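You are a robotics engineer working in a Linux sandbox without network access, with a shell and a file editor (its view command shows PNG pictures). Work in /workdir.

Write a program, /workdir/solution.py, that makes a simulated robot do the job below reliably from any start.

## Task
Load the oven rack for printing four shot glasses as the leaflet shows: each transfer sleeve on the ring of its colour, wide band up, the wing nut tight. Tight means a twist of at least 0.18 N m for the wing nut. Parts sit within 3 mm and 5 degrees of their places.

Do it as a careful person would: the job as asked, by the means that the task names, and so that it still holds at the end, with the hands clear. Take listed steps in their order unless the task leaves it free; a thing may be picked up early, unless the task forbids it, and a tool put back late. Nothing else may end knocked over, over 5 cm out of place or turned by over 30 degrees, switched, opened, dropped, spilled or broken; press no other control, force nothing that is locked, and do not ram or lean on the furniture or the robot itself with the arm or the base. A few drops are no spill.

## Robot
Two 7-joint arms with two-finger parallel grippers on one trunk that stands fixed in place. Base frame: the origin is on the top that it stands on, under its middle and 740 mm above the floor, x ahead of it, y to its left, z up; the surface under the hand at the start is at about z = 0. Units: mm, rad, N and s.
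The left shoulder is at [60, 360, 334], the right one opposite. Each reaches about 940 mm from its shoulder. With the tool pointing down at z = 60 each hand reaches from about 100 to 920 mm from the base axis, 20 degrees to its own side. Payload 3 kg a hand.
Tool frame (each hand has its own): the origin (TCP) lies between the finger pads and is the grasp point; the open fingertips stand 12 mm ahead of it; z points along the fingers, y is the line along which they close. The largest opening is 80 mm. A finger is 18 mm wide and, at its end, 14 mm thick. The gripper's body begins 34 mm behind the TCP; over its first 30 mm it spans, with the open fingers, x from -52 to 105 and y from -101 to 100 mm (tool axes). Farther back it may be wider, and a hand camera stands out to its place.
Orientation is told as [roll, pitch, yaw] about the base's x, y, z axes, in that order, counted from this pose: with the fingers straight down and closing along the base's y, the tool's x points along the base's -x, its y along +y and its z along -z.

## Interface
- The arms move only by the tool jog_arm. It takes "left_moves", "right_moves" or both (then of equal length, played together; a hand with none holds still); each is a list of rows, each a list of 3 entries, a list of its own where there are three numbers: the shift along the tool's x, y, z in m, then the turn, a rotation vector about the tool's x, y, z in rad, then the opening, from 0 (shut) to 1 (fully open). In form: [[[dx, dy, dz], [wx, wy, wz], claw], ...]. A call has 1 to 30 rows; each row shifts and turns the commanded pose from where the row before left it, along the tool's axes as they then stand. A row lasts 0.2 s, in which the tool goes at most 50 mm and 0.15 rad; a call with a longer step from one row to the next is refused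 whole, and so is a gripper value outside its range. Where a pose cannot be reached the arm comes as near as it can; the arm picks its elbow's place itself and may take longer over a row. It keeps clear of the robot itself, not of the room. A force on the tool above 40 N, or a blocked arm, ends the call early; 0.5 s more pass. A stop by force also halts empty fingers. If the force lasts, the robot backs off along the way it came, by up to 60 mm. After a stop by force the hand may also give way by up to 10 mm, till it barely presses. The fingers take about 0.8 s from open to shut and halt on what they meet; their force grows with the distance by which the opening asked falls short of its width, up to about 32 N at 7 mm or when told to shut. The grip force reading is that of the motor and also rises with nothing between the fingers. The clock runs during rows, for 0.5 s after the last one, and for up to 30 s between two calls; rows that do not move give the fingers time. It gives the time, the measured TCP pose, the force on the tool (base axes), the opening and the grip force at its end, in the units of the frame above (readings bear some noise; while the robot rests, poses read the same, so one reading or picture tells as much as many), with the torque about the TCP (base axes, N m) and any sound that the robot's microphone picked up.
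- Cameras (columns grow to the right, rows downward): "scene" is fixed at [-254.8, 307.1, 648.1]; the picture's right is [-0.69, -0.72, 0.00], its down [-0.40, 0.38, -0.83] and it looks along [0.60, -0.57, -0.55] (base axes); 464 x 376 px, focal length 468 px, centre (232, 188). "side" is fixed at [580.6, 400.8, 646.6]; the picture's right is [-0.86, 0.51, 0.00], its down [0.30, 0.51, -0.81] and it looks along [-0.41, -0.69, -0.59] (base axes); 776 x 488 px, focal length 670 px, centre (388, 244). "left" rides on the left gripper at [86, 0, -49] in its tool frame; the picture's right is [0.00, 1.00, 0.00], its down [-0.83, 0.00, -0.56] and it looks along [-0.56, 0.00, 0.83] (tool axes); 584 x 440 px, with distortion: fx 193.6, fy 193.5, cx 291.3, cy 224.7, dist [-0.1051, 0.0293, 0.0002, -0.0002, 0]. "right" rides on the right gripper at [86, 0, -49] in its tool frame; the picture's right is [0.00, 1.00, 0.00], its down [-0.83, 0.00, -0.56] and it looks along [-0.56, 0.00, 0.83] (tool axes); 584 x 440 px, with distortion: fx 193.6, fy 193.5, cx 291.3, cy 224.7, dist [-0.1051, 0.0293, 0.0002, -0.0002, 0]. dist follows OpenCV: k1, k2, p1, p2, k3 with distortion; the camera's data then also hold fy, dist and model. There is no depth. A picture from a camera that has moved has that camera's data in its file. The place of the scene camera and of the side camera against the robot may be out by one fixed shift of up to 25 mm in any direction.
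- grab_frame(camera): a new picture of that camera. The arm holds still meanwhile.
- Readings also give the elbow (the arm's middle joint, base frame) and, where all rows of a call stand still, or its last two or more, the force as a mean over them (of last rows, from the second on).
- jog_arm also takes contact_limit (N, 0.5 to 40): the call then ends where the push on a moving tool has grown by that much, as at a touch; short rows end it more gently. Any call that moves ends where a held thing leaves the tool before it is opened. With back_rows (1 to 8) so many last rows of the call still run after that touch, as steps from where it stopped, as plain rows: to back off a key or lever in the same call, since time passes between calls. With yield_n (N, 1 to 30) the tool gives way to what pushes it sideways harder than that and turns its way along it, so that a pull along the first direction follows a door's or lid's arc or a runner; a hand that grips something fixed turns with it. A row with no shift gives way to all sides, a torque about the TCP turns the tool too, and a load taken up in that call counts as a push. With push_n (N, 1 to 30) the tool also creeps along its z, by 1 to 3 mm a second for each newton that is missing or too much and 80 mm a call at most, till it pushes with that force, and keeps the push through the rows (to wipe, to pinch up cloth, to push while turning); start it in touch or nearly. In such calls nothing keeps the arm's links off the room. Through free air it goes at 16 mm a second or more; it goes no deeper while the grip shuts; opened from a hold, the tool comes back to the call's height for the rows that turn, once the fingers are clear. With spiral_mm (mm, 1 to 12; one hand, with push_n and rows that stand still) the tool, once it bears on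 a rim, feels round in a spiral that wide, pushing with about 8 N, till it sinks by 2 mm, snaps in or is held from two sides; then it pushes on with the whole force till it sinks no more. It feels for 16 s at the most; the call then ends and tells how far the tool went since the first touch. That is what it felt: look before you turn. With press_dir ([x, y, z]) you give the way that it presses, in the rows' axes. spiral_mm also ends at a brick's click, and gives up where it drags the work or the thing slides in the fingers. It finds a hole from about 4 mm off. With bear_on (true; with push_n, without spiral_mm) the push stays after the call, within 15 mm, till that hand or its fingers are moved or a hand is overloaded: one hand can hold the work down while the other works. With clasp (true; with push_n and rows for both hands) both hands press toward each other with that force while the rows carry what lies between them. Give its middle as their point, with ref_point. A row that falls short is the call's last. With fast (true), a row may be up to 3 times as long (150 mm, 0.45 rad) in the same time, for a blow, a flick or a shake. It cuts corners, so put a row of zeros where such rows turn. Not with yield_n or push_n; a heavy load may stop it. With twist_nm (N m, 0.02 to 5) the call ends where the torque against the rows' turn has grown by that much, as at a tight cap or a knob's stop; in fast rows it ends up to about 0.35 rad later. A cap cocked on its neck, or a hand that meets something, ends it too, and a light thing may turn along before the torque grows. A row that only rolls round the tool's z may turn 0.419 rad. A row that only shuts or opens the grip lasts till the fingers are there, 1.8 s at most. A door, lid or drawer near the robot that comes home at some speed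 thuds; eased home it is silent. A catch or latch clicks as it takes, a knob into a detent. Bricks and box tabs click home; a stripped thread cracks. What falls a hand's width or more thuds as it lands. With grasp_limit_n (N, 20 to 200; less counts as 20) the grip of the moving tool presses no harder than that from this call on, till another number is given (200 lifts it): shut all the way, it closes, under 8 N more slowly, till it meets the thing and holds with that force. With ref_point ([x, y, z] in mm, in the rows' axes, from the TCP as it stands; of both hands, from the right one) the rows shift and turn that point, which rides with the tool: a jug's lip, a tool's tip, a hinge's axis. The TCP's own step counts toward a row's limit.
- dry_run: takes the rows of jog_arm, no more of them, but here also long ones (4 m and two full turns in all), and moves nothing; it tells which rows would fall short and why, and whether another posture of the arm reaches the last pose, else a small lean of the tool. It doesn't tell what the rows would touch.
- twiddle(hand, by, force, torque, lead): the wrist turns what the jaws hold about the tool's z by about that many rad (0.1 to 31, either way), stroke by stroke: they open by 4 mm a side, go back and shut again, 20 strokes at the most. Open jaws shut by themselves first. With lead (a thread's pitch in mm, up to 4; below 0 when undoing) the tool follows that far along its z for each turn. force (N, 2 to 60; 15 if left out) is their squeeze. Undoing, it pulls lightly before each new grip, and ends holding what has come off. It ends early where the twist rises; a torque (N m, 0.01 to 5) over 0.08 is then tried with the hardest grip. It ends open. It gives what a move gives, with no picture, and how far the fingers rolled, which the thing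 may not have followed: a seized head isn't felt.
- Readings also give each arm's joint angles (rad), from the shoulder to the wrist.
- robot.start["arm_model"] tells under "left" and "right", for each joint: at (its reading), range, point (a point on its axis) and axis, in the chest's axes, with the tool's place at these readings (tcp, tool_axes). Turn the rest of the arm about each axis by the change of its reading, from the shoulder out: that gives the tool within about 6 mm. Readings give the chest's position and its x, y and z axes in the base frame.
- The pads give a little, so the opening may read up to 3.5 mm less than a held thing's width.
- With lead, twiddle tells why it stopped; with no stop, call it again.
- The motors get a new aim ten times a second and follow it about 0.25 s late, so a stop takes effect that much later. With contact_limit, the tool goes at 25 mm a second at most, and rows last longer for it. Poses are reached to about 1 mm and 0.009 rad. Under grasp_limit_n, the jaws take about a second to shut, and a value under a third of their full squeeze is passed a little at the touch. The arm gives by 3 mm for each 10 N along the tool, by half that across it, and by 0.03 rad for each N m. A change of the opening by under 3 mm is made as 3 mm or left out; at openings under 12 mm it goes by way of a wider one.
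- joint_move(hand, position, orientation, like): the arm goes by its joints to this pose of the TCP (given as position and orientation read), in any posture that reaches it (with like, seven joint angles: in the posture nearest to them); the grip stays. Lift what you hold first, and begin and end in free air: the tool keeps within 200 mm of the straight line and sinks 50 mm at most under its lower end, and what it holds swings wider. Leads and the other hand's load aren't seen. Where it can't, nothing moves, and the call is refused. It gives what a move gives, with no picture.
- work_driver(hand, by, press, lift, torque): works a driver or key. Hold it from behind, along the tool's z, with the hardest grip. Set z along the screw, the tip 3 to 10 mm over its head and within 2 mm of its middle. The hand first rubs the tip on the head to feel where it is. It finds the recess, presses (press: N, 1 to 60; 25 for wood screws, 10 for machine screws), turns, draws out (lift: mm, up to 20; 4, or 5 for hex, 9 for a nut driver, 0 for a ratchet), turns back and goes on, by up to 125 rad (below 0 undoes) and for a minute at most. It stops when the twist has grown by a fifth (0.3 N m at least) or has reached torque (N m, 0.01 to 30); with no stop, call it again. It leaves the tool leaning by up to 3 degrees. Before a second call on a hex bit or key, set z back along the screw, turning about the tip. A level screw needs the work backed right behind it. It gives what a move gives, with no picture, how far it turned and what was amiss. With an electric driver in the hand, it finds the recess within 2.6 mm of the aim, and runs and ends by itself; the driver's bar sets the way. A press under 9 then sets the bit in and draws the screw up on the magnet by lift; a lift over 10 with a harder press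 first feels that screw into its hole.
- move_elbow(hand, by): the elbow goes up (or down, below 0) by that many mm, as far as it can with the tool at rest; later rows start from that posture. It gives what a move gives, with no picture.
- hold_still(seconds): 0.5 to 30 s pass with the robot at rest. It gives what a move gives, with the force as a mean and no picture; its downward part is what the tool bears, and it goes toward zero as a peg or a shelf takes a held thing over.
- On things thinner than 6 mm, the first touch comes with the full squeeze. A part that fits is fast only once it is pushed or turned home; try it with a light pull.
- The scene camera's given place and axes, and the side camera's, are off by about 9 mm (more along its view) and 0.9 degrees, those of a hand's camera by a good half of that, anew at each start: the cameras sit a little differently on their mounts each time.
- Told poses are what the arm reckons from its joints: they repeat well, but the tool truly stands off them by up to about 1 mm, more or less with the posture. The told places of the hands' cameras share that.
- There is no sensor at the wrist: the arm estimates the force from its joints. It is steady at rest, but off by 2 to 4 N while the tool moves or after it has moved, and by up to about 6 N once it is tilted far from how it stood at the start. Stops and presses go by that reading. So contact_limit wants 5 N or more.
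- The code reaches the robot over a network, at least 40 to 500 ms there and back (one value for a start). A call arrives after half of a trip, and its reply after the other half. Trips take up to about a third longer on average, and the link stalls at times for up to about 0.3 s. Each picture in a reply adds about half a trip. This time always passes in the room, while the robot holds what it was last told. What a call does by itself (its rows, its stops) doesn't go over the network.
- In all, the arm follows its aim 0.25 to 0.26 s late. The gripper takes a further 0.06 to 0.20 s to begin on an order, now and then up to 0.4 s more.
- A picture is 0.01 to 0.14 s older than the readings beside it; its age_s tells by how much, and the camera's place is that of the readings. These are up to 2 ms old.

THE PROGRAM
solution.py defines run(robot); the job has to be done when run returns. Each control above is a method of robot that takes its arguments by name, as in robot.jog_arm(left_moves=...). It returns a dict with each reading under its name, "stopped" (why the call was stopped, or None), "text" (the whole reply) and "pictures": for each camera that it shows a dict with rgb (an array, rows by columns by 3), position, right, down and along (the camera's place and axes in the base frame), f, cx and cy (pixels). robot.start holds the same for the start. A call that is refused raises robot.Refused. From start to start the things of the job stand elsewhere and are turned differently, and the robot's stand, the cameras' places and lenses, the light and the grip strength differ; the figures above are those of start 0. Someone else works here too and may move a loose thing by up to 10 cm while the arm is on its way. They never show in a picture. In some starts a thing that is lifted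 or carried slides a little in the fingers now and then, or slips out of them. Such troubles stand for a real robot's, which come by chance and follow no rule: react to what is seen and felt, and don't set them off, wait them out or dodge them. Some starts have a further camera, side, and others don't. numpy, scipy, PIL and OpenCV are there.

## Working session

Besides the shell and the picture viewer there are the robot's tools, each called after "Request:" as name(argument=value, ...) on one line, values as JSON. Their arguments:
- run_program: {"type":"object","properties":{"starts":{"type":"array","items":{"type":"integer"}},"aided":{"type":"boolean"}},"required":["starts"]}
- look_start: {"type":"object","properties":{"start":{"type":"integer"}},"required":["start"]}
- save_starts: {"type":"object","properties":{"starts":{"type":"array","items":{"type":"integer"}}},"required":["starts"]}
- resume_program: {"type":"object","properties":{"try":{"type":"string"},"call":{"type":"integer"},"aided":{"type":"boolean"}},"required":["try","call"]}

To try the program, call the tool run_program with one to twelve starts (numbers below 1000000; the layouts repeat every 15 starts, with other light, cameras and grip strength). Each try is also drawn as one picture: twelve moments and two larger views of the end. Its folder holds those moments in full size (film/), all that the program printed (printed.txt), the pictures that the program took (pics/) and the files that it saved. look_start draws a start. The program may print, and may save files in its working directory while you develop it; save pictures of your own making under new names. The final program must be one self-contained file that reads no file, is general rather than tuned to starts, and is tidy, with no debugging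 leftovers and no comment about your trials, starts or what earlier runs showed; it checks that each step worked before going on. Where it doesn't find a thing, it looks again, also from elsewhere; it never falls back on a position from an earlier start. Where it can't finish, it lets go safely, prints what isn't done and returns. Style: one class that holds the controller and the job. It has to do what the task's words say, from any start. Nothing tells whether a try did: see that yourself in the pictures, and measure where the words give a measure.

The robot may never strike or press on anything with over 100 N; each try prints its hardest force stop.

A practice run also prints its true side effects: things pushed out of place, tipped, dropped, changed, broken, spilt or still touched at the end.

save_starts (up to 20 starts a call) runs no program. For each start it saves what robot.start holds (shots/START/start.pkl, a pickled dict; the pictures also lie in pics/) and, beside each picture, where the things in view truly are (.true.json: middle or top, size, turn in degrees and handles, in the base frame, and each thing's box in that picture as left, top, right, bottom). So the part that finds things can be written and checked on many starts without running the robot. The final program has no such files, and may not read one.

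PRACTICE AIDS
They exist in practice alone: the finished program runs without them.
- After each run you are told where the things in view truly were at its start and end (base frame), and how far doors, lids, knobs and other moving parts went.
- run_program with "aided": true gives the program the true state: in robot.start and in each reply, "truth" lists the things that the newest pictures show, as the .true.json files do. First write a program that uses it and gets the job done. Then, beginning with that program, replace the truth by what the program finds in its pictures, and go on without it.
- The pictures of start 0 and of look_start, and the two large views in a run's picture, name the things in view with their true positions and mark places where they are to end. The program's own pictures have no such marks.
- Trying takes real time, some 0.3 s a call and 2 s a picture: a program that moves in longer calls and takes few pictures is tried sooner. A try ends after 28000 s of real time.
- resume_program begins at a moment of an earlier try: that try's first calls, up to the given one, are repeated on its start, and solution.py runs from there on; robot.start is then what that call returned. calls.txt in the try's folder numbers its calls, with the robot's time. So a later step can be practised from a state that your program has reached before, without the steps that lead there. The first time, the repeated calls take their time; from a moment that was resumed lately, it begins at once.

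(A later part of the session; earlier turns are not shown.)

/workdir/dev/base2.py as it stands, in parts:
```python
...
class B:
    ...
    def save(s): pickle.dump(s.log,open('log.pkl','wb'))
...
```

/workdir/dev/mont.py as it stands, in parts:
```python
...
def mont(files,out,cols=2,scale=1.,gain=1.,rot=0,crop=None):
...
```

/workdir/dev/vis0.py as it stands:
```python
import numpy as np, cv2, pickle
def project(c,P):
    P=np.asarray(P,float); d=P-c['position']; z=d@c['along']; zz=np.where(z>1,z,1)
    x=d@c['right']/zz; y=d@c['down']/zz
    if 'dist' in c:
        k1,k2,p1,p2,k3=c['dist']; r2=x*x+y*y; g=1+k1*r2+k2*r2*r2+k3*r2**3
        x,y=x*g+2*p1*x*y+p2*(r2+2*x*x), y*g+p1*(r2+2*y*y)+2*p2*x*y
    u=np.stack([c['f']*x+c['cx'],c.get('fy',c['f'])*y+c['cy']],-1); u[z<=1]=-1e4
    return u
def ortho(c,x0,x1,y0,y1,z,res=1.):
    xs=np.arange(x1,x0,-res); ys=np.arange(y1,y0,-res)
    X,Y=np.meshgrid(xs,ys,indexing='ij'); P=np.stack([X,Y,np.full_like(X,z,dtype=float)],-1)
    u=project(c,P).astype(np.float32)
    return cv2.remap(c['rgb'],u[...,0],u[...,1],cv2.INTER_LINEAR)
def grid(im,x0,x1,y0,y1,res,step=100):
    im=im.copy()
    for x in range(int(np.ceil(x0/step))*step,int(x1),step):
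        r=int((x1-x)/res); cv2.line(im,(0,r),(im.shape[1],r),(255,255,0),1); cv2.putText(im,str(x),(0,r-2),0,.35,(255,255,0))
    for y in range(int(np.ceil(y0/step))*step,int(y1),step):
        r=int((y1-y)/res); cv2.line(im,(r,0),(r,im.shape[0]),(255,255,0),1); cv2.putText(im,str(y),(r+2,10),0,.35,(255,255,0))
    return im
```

View /workdir/tmp/a.png

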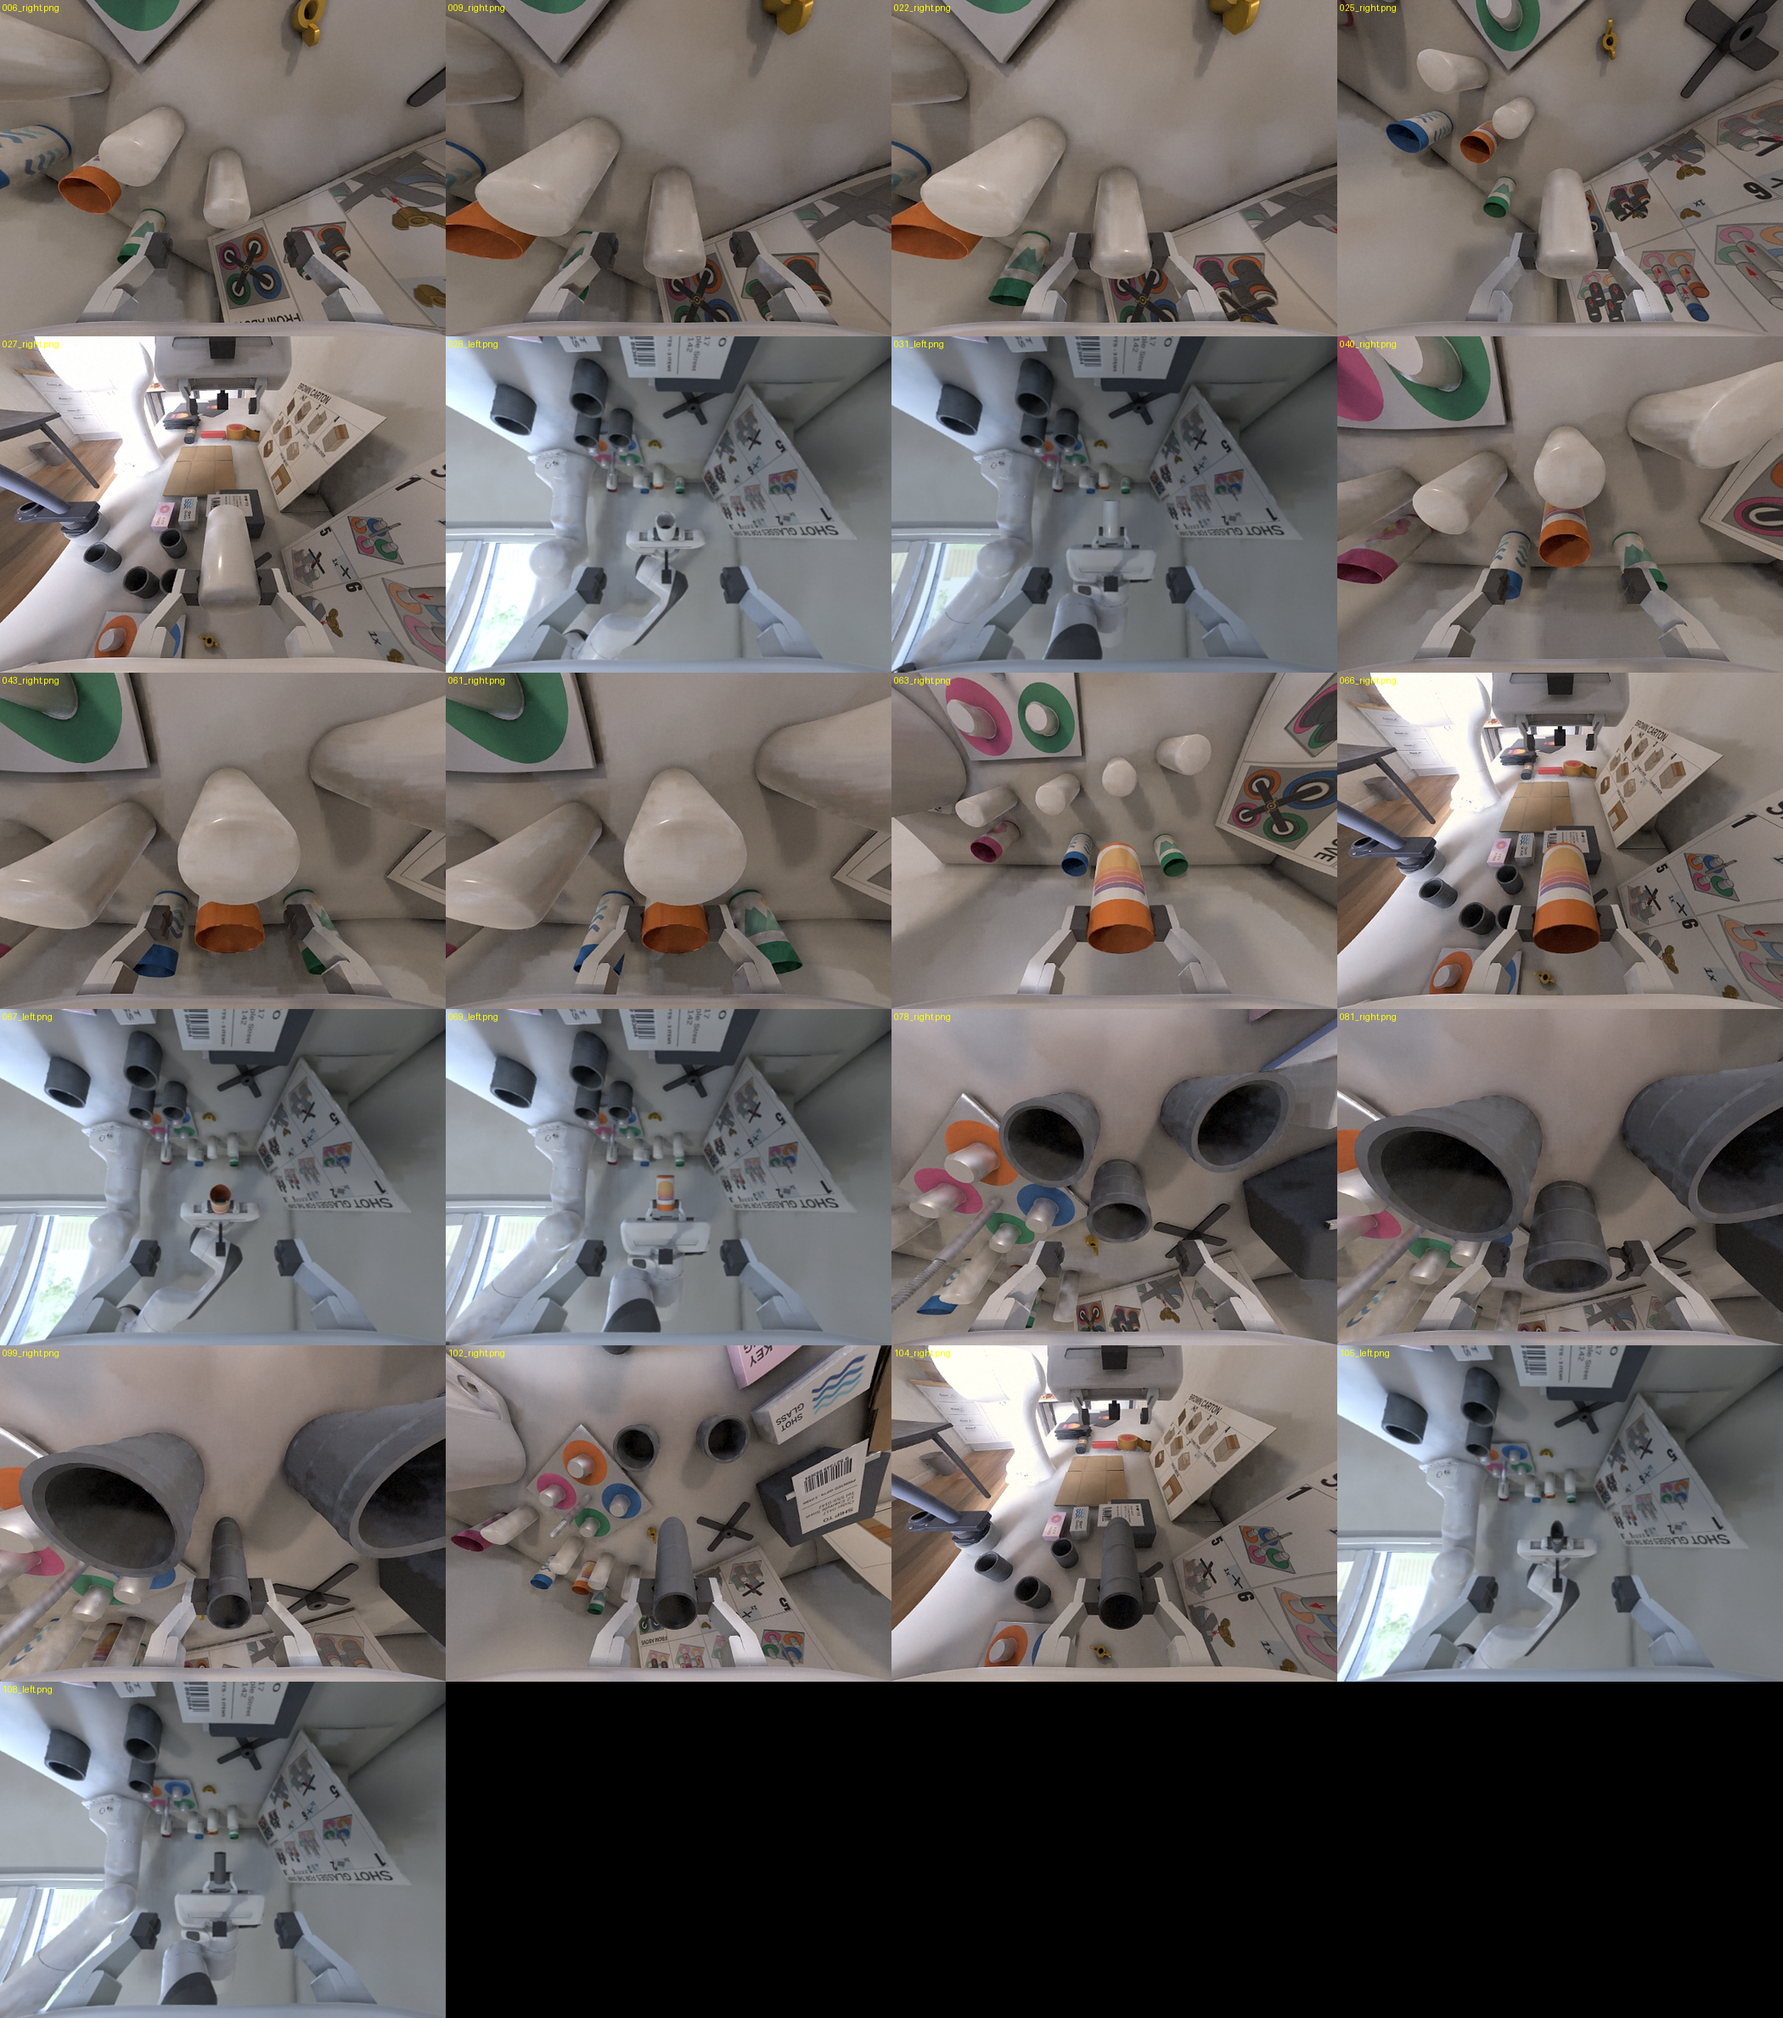

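```bash
cd /workdir/dev; cat > fit0.py <<'EOF'
import numpy as np, cv2, pickle
from scipy.optimize import least_squares
from scipy.spatial.transform import Rotation as Rot
from scipy.ndimage import map_coordinates
from vis0 import project
np.set_printoptions(precision=3,suppress=True,linewidth=200)
def adj(c,d):
    A=np.stack([c['right'],c['down'],c['along']],1); u,_,vt=np.linalg.svd(A); A=u@vt
    o=dict(c); o['position']=c['position']+A@d[:3]; B=A@Rot.from_rotvec(d[3:6]/100).as_matrix()
    o['right'],o['down'],o['along']=B.T; return o
def feat(c):
    if 'F' not in c:
        f=np.log(cv2.GaussianBlur(c['rgb'].astype(np.float32),(0,0),.7)+12); c['F']=f
    return c['F']
def circle(x,y,z,r,n=48,a0=0,a1=2*np.pi):
    a=np.linspace(a0,a1,n,endpoint=False)
    return np.stack([x+r*np.cos(a),y+r*np.sin(a),np.full(n,z*1.)],1),np.stack([-np.sin(a),np.cos(a),0*a],1)
def search(c,P,T,L,w=None):
    u=project(c,P); t=project(c,P+T*.1)-u; n=np.stack([t[:,1],-t[:,0]],1); n/=np.linalg.norm(n,axis=1,keepdims=True)+1e-9
    s=np.arange(-L-1,L+1.01,.5); g=(u[:,None]+s[None,:,None]*n[:,None]).astype(np.float32)
    pr=cv2.remap(feat(c),g[...,0],g[...,1],cv2.INTER_CUBIC)
    d=pr[:,2:]-pr[:,:-2]
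    e=np.linalg.norm(d,axis=2) if w is None else d@w
    k=np.clip(e[:,1:-1].argmax(1)+1,1,e.shape[1]-2); i=np.arange(len(k))
    a,b,cc=e[i,k-1],e[i,k],e[i,k+1]; off=np.clip(.5*(a-cc)/(a-2*b+cc-1e-9),-1,1)
    m=u+n*(s[k+1]+off*.5)[:,None]
    H,W=c['rgb'].shape[:2]
    ok=(u[:,0]>L+2)&(u[:,0]<W-L-3)&(u[:,1]>L+2)&(u[:,1]<H-L-3)&(b>.03)&(b>=a)&(b>=cc)
    return m,n,ok,b
def draw(c,curves,sc=4,crop=None,gam=1.3):
    im=(255*(c['rgb']/255.)**(1/gam)).astype('uint8')
    U=[project(c,P) for P in curves]
    if crop is None:
        a=np.concatenate(U); crop=(max(0,int(a[:,0].min())-12),max(0,int(a[:,1].min())-12),min(im.shape[1],int(a[:,0].max())+12),min(im.shape[0],int(a[:,1].max())+12))
    im=cv2.resize(im[crop[1]:crop[3],crop[0]:crop[2]],None,fx=sc,fy=sc,interpolation=cv2.INTER_CUBIC)
    for u in U:
        for p in (u-crop[:2]+.5)*sc-.5: cv2.circle(im,(int(round(p[0])),int(round(p[1]))),1,(0,255,255),-1)
    return im
def load(run,cam='right'): return [(t,c,st,tr) for t,cn,c,st,tr in pickle.load(open(f'/workdir/runs/{run}/log.pkl','rb')) if cn==cam]
EOF
cat > m1.py <<'EOF'
from fit0 import *
from mont import mont
L=load('003_start0')+load('005_start0')
S=[c for t,c,st,tr in L]
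use=[0,4,5,6,7,11,17,21,23]
S=[S[i] for i in range(len(S))]
def model(x):
    cx,cy,yaw,h,off,R,rt,ht=x[6:14]; out=[]
    for k in range(4):
        a=yaw/100+np.pi/4+k*np.pi/2; px,py=cx+off*2**.5*np.cos(a),cy+off*2**.5*np.sin(a)
        out.append(circle(px,py,h,R)); out.append(circle(px,py,ht,rt,24))
    return np.concatenate([o[0] for o in out]),np.concatenate([o[1] for o in out]),np.tile(np.r_[np.zeros(48),np.ones(24)],4)
x=np.array([0,0,0,0,0,0,234,-286,0,4,43.7,37.5,13,34.])
S=[c for c in S if (np.abs(project(c,[[234,-286,0]])[0]-[291,200])<[240,170]).all()]
print(len(S))
for Lw in (7,5,4,3,2,2,2):
    P,T,kind=model(x); M=[]
    for c in S:
        feat(c); m,n,ok,b=search(adj(c,x),P,T,Lw)
        if Lw>4: ok&=kind==0
        M.append((m,n,ok))
    def res(x):
        P=model(x)[0]; r=[(((project(adj(c,x),P)-m)*n).sum(1))[ok] for c,(m,n,ok) in zip(S,M)]
        return np.concatenate(r+[x[:6]*.02,(x[9:]-[4,43.7,37.5,13,34])*.02, (x[6:8]-[234,-286])*.3])
    o=least_squares(res,x,loss='cauchy',f_scale=max(.2,Lw/8)); x=o.x; print(Lw,x,np.median(np.abs(o.fun)))
np.save('/workdir/tmp/x0.npy',x)
mont([draw(adj(c,x),[model(x)[0]],3) for c in S],'/workdir/tmp/a.png',3)
EOF
python3 m1.py
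```

```text
8
7 [   5.565   -6.299   -2.753   -0.184   -0.322   -0.41   233.498 -277.538    0.759    5.268   43.863   37.053   13.      34.   ] 1.211956406168478
5 [   5.878   -6.605   -3.008   -0.478   -0.317   -0.351  234.274 -277.153    0.767    5.783   43.763   37.238   13.      34.   ] 0.5646915371325699
4 [   5.396   -5.458   -2.409   -0.401   -0.353   -0.462  235.023 -277.8      0.874    5.337   43.762   37.261   12.549   35.338] 0.5422045025067368
3 [   5.769   -4.889   -1.963   -0.526   -0.299   -0.489  236.164 -277.369    0.936    5.163   43.671   37.209   12.467   35.501] 0.37032902275594903
2 [   6.529   -4.753   -1.887   -0.606   -0.319   -0.506  236.607 -276.709    0.94     5.104   43.616   37.16    12.4     35.608] 0.29604272318901825
2 [   6.425   -4.785   -1.937   -0.609   -0.308   -0.517  236.527 -276.788    0.964    5.035   43.633   37.173   12.395   35.579] 0.29411683285742474
2 [   6.805   -4.716   -1.921   -0.628   -0.337   -0.518  236.689 -276.49     0.951    5.076   43.615   37.163   12.378   35.618] 0.28934646132874997
```

View /workdir/tmp/a.png

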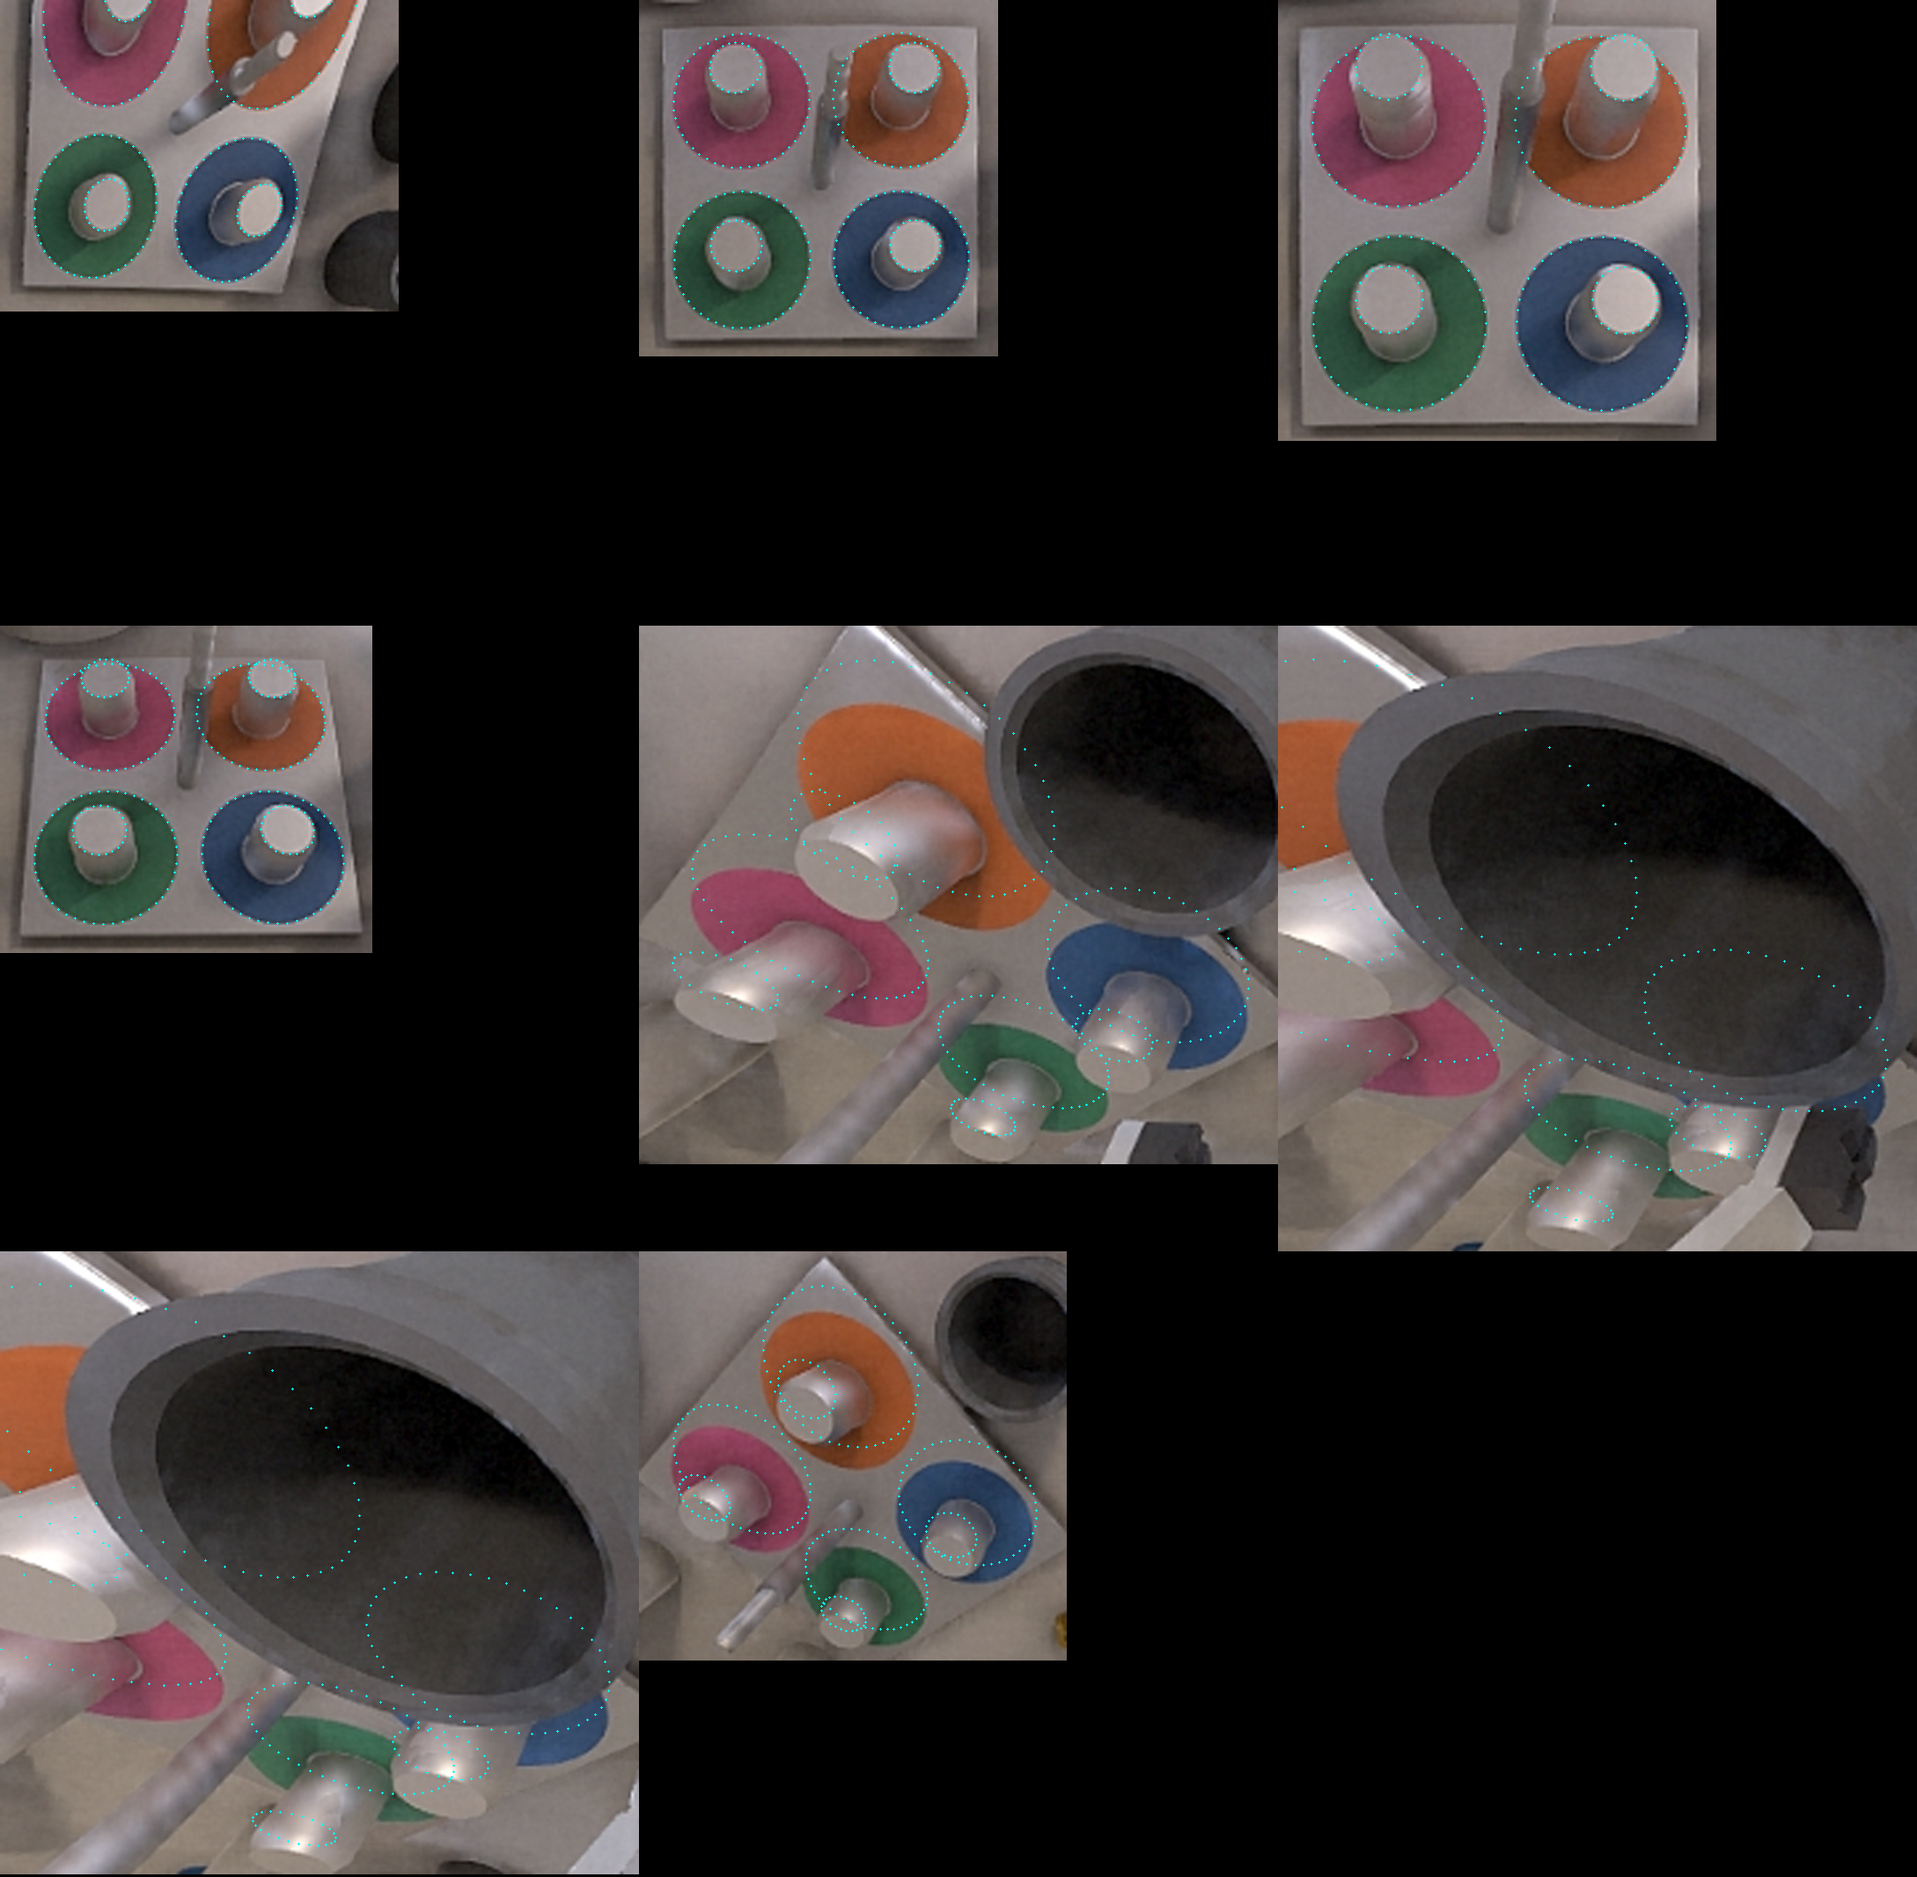

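```bash
cd /workdir; ls; ls dev runs shots; cat dev/base2.py
```

```text
dev
pics
runs
shots
solution.py
start0
tmp
dev:
base.py
base2.py
body.py
fit0.py
kin.py
m1.py
mont.py
reach.py
reach2.py
vis0.py

runs:
002_start1
003_start0
004_start6
005_start0

shots:
0
1
10
11
12
13
14
2
3
4
5
6
7
8
9
import numpy as np, pickle, time
from scipy.spatial.transform import Rotation as Rot
np.set_printoptions(precision=3,suppress=True,linewidth=200)
DOWN=np.diag([-1.,1.,-1.])
def Rz(a): c,s=np.cos(a),np.sin(a); return np.array([[c,-s,0],[s,c,0],[0,0,1]])
def Ry(a): c,s=np.cos(a),np.sin(a); return np.array([[c,0,s],[0,1,0],[-s,0,c]])
def Rx(a): c,s=np.cos(a),np.sin(a); return np.array([[1,0,0],[0,c,-s],[0,s,c]])
def rpy2R(r): return Rot.from_euler('xyz',r).as_matrix()@DOWN
def R2rpy(R): return Rot.from_matrix(R@DOWN).as_euler('xyz').tolist()
class B:
    def __init__(s,robot):
        s.r=robot; s.st=robot.start; s.claw={'left':1.,'right':1.}; s.log=[]
    def pose(s,h): return np.array(s.st[h+'_position']),rpy2R(s.st[h+'_orientation'])
    def rows(s,h,p,R,step=40,rot=.12,frm=None):
        p0,R0=frm or s.pose(h); p=np.array(p,float); w=Rot.from_matrix(R0.T@R).as_rotvec()
        n=int(max(1,np.ceil(np.linalg.norm(p-p0)/step),np.ceil(np.linalg.norm(w)/rot)))
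        out=[];Rc=R0
        for i in range(n):
            out.append([(Rc.T@(p-p0)/n/1000).tolist(),(w/n).tolist(),s.claw[h]]); Rc=Rc@Rot.from_rotvec(w/n).as_matrix()
        return out
    def show(s,h,tag=''):
        st=s.st
        print(tag,'t',st['t'],h,st[h+'_position'],st[h+'_orientation'],'q',st[h+'_joint angles'],'F',st[h+'_force'],'T',st[h+'_wrist_torque'],'w',st[h+'_width'],st[h+'_finger_force'],'stop',st['stopped'],list(st.get('pictures',{})))
    def move(s,h,p,R,step=40,rot=.12,**k):
        rows=s.rows(h,p,R,step,rot)
        for i in range(0,len(rows),30):
            t=time.time()
            s.st=s.r.jog_arm(**{h+'_moves':rows[i:i+30]},**k); s.show(h,'move %s (%.1fs)'%(np.round(p),time.time()-t))
            if s.st['stopped']: break
    def grip(s,h,mm,**k):
        s.claw[h]=mm/80; s.st=s.r.jog_arm(**{h+'_moves':[[[0,0,0],[0,0,0],mm/80]]},**k); s.show(h,'grip')
    def jm(s,h,p,R,like=None):
        try:
            k={} if like is None else {'like':[float(x) for x in like]}
            s.st=s.r.joint_move(hand=h,position=[float(x) for x in p],orientation=R2rpy(R),**k); s.show(h,'jm %s'%np.round(p)); return True
        except s.r.Refused as e: print('refused',e); return False
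    def snap(s,c,tag=''):
        r=s.r.grab_frame(camera=c); s.log.append((tag,c,r['pictures'][c],{k:v for k,v in s.st.items() if k not in('pictures',)},r.get('truth'))); return r
    def save(s): pickle.dump(s.log,open('log.pkl','wb'))
LO=np.array([-2.862,-1.728,-2.862,0.105,-2.862,-0.576,-3.648]);HI=np.array([2.862,1.728,2.862,3.037,2.862,3.124,2.077])
def Rz(a): c,s=np.cos(a),np.sin(a); return np.array([[c,-s,0],[s,c,0],[0,0,1]])
def Ry(a): c,s=np.cos(a),np.sin(a); return np.array([[c,0,s],[0,1,0],[-s,0,c]])
def Rx(a): c,s=np.cos(a),np.sin(a); return np.array([[1,0,0],[0,c,-s],[0,s,c]])
S=np.array([60,-360,334.])
def fk(q):
    R3=Rz(q[0])@Ry(q[1])@Rz(q[2]); e=S+R3@[82.5,0,316]
    R4=R3@Ry(q[3]); w=e+R4@[-82.5,0,384]
    R6=R4@Rz(q[4])@Ry(q[5]); R7=R6@Rz(q[6])
    p=w+R6@[-88,0,207]
    return p,R7,e,w
def ik(p,R,q7):
    R6=R@Rz(-q7); w=p-R6@[-88,0,207]; d=w-S; L=np.linalg.norm(d)
    a=np.hypot(82.5,316);b=np.hypot(82.5,384)
    c=(L*L-a*a-b*b)/(2*a*b)
    if abs(c)>1: return []
    q4=np.arccos(c)+np.arctan2(82.5,316)+np.arctan2(82.5,384)
    d4=Ry(-q4)@[82.5,0,316]+[-82.5,0,384]   # d in frame 4
    d6=R6.T@d
    # Rz(q5)Ry(q6) d6 = d4
    rho=np.hypot(d6[0],d6[2])
    if abs(d4[2])>rho: return []
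    out=[]
    for sg in (1,-1):
        q6=np.arctan2(-d6[0],d6[2])+sg*np.arccos(d4[2]/rho)
        q6=(q6+1.5)%(2*np.pi)-1.5
        v=Ry(q6)@d6
        q5=np.arctan2(d4[1],d4[0])-np.arctan2(v[1],v[0]); q5=(q5+np.pi)%(2*np.pi)-np.pi
        R3=R6@Ry(-q6)@Rz(-q5)@Ry(-q4)
        for s2 in (1,-1):
            q2=s2*np.arccos(np.clip(R3[2,2],-1,1)); q1=np.arctan2(s2*R3[1,2],s2*R3[0,2]); q3=np.arctan2(s2*R3[2,1],-s2*R3[2,0])
            q=np.array([q1,q2,q3,q4,q5,q6,q7])
            if (q>=LO).all() and (q<=HI).all(): out.append(q)
    return out

def margin(q): return np.minimum(q-LO,HI-q).min()
def best(p,R,cond=lambda q:True,near=None):
    c=[q for q7 in np.arange(LO[6],HI[6],.02) for q in ik(np.array(p,float),R,q7) if cond(q)]
    if not c: return None
    return max(c,key=lambda q:min(margin(q),.3)-(0 if near is None else .02*np.linalg.norm(q-near)))
```

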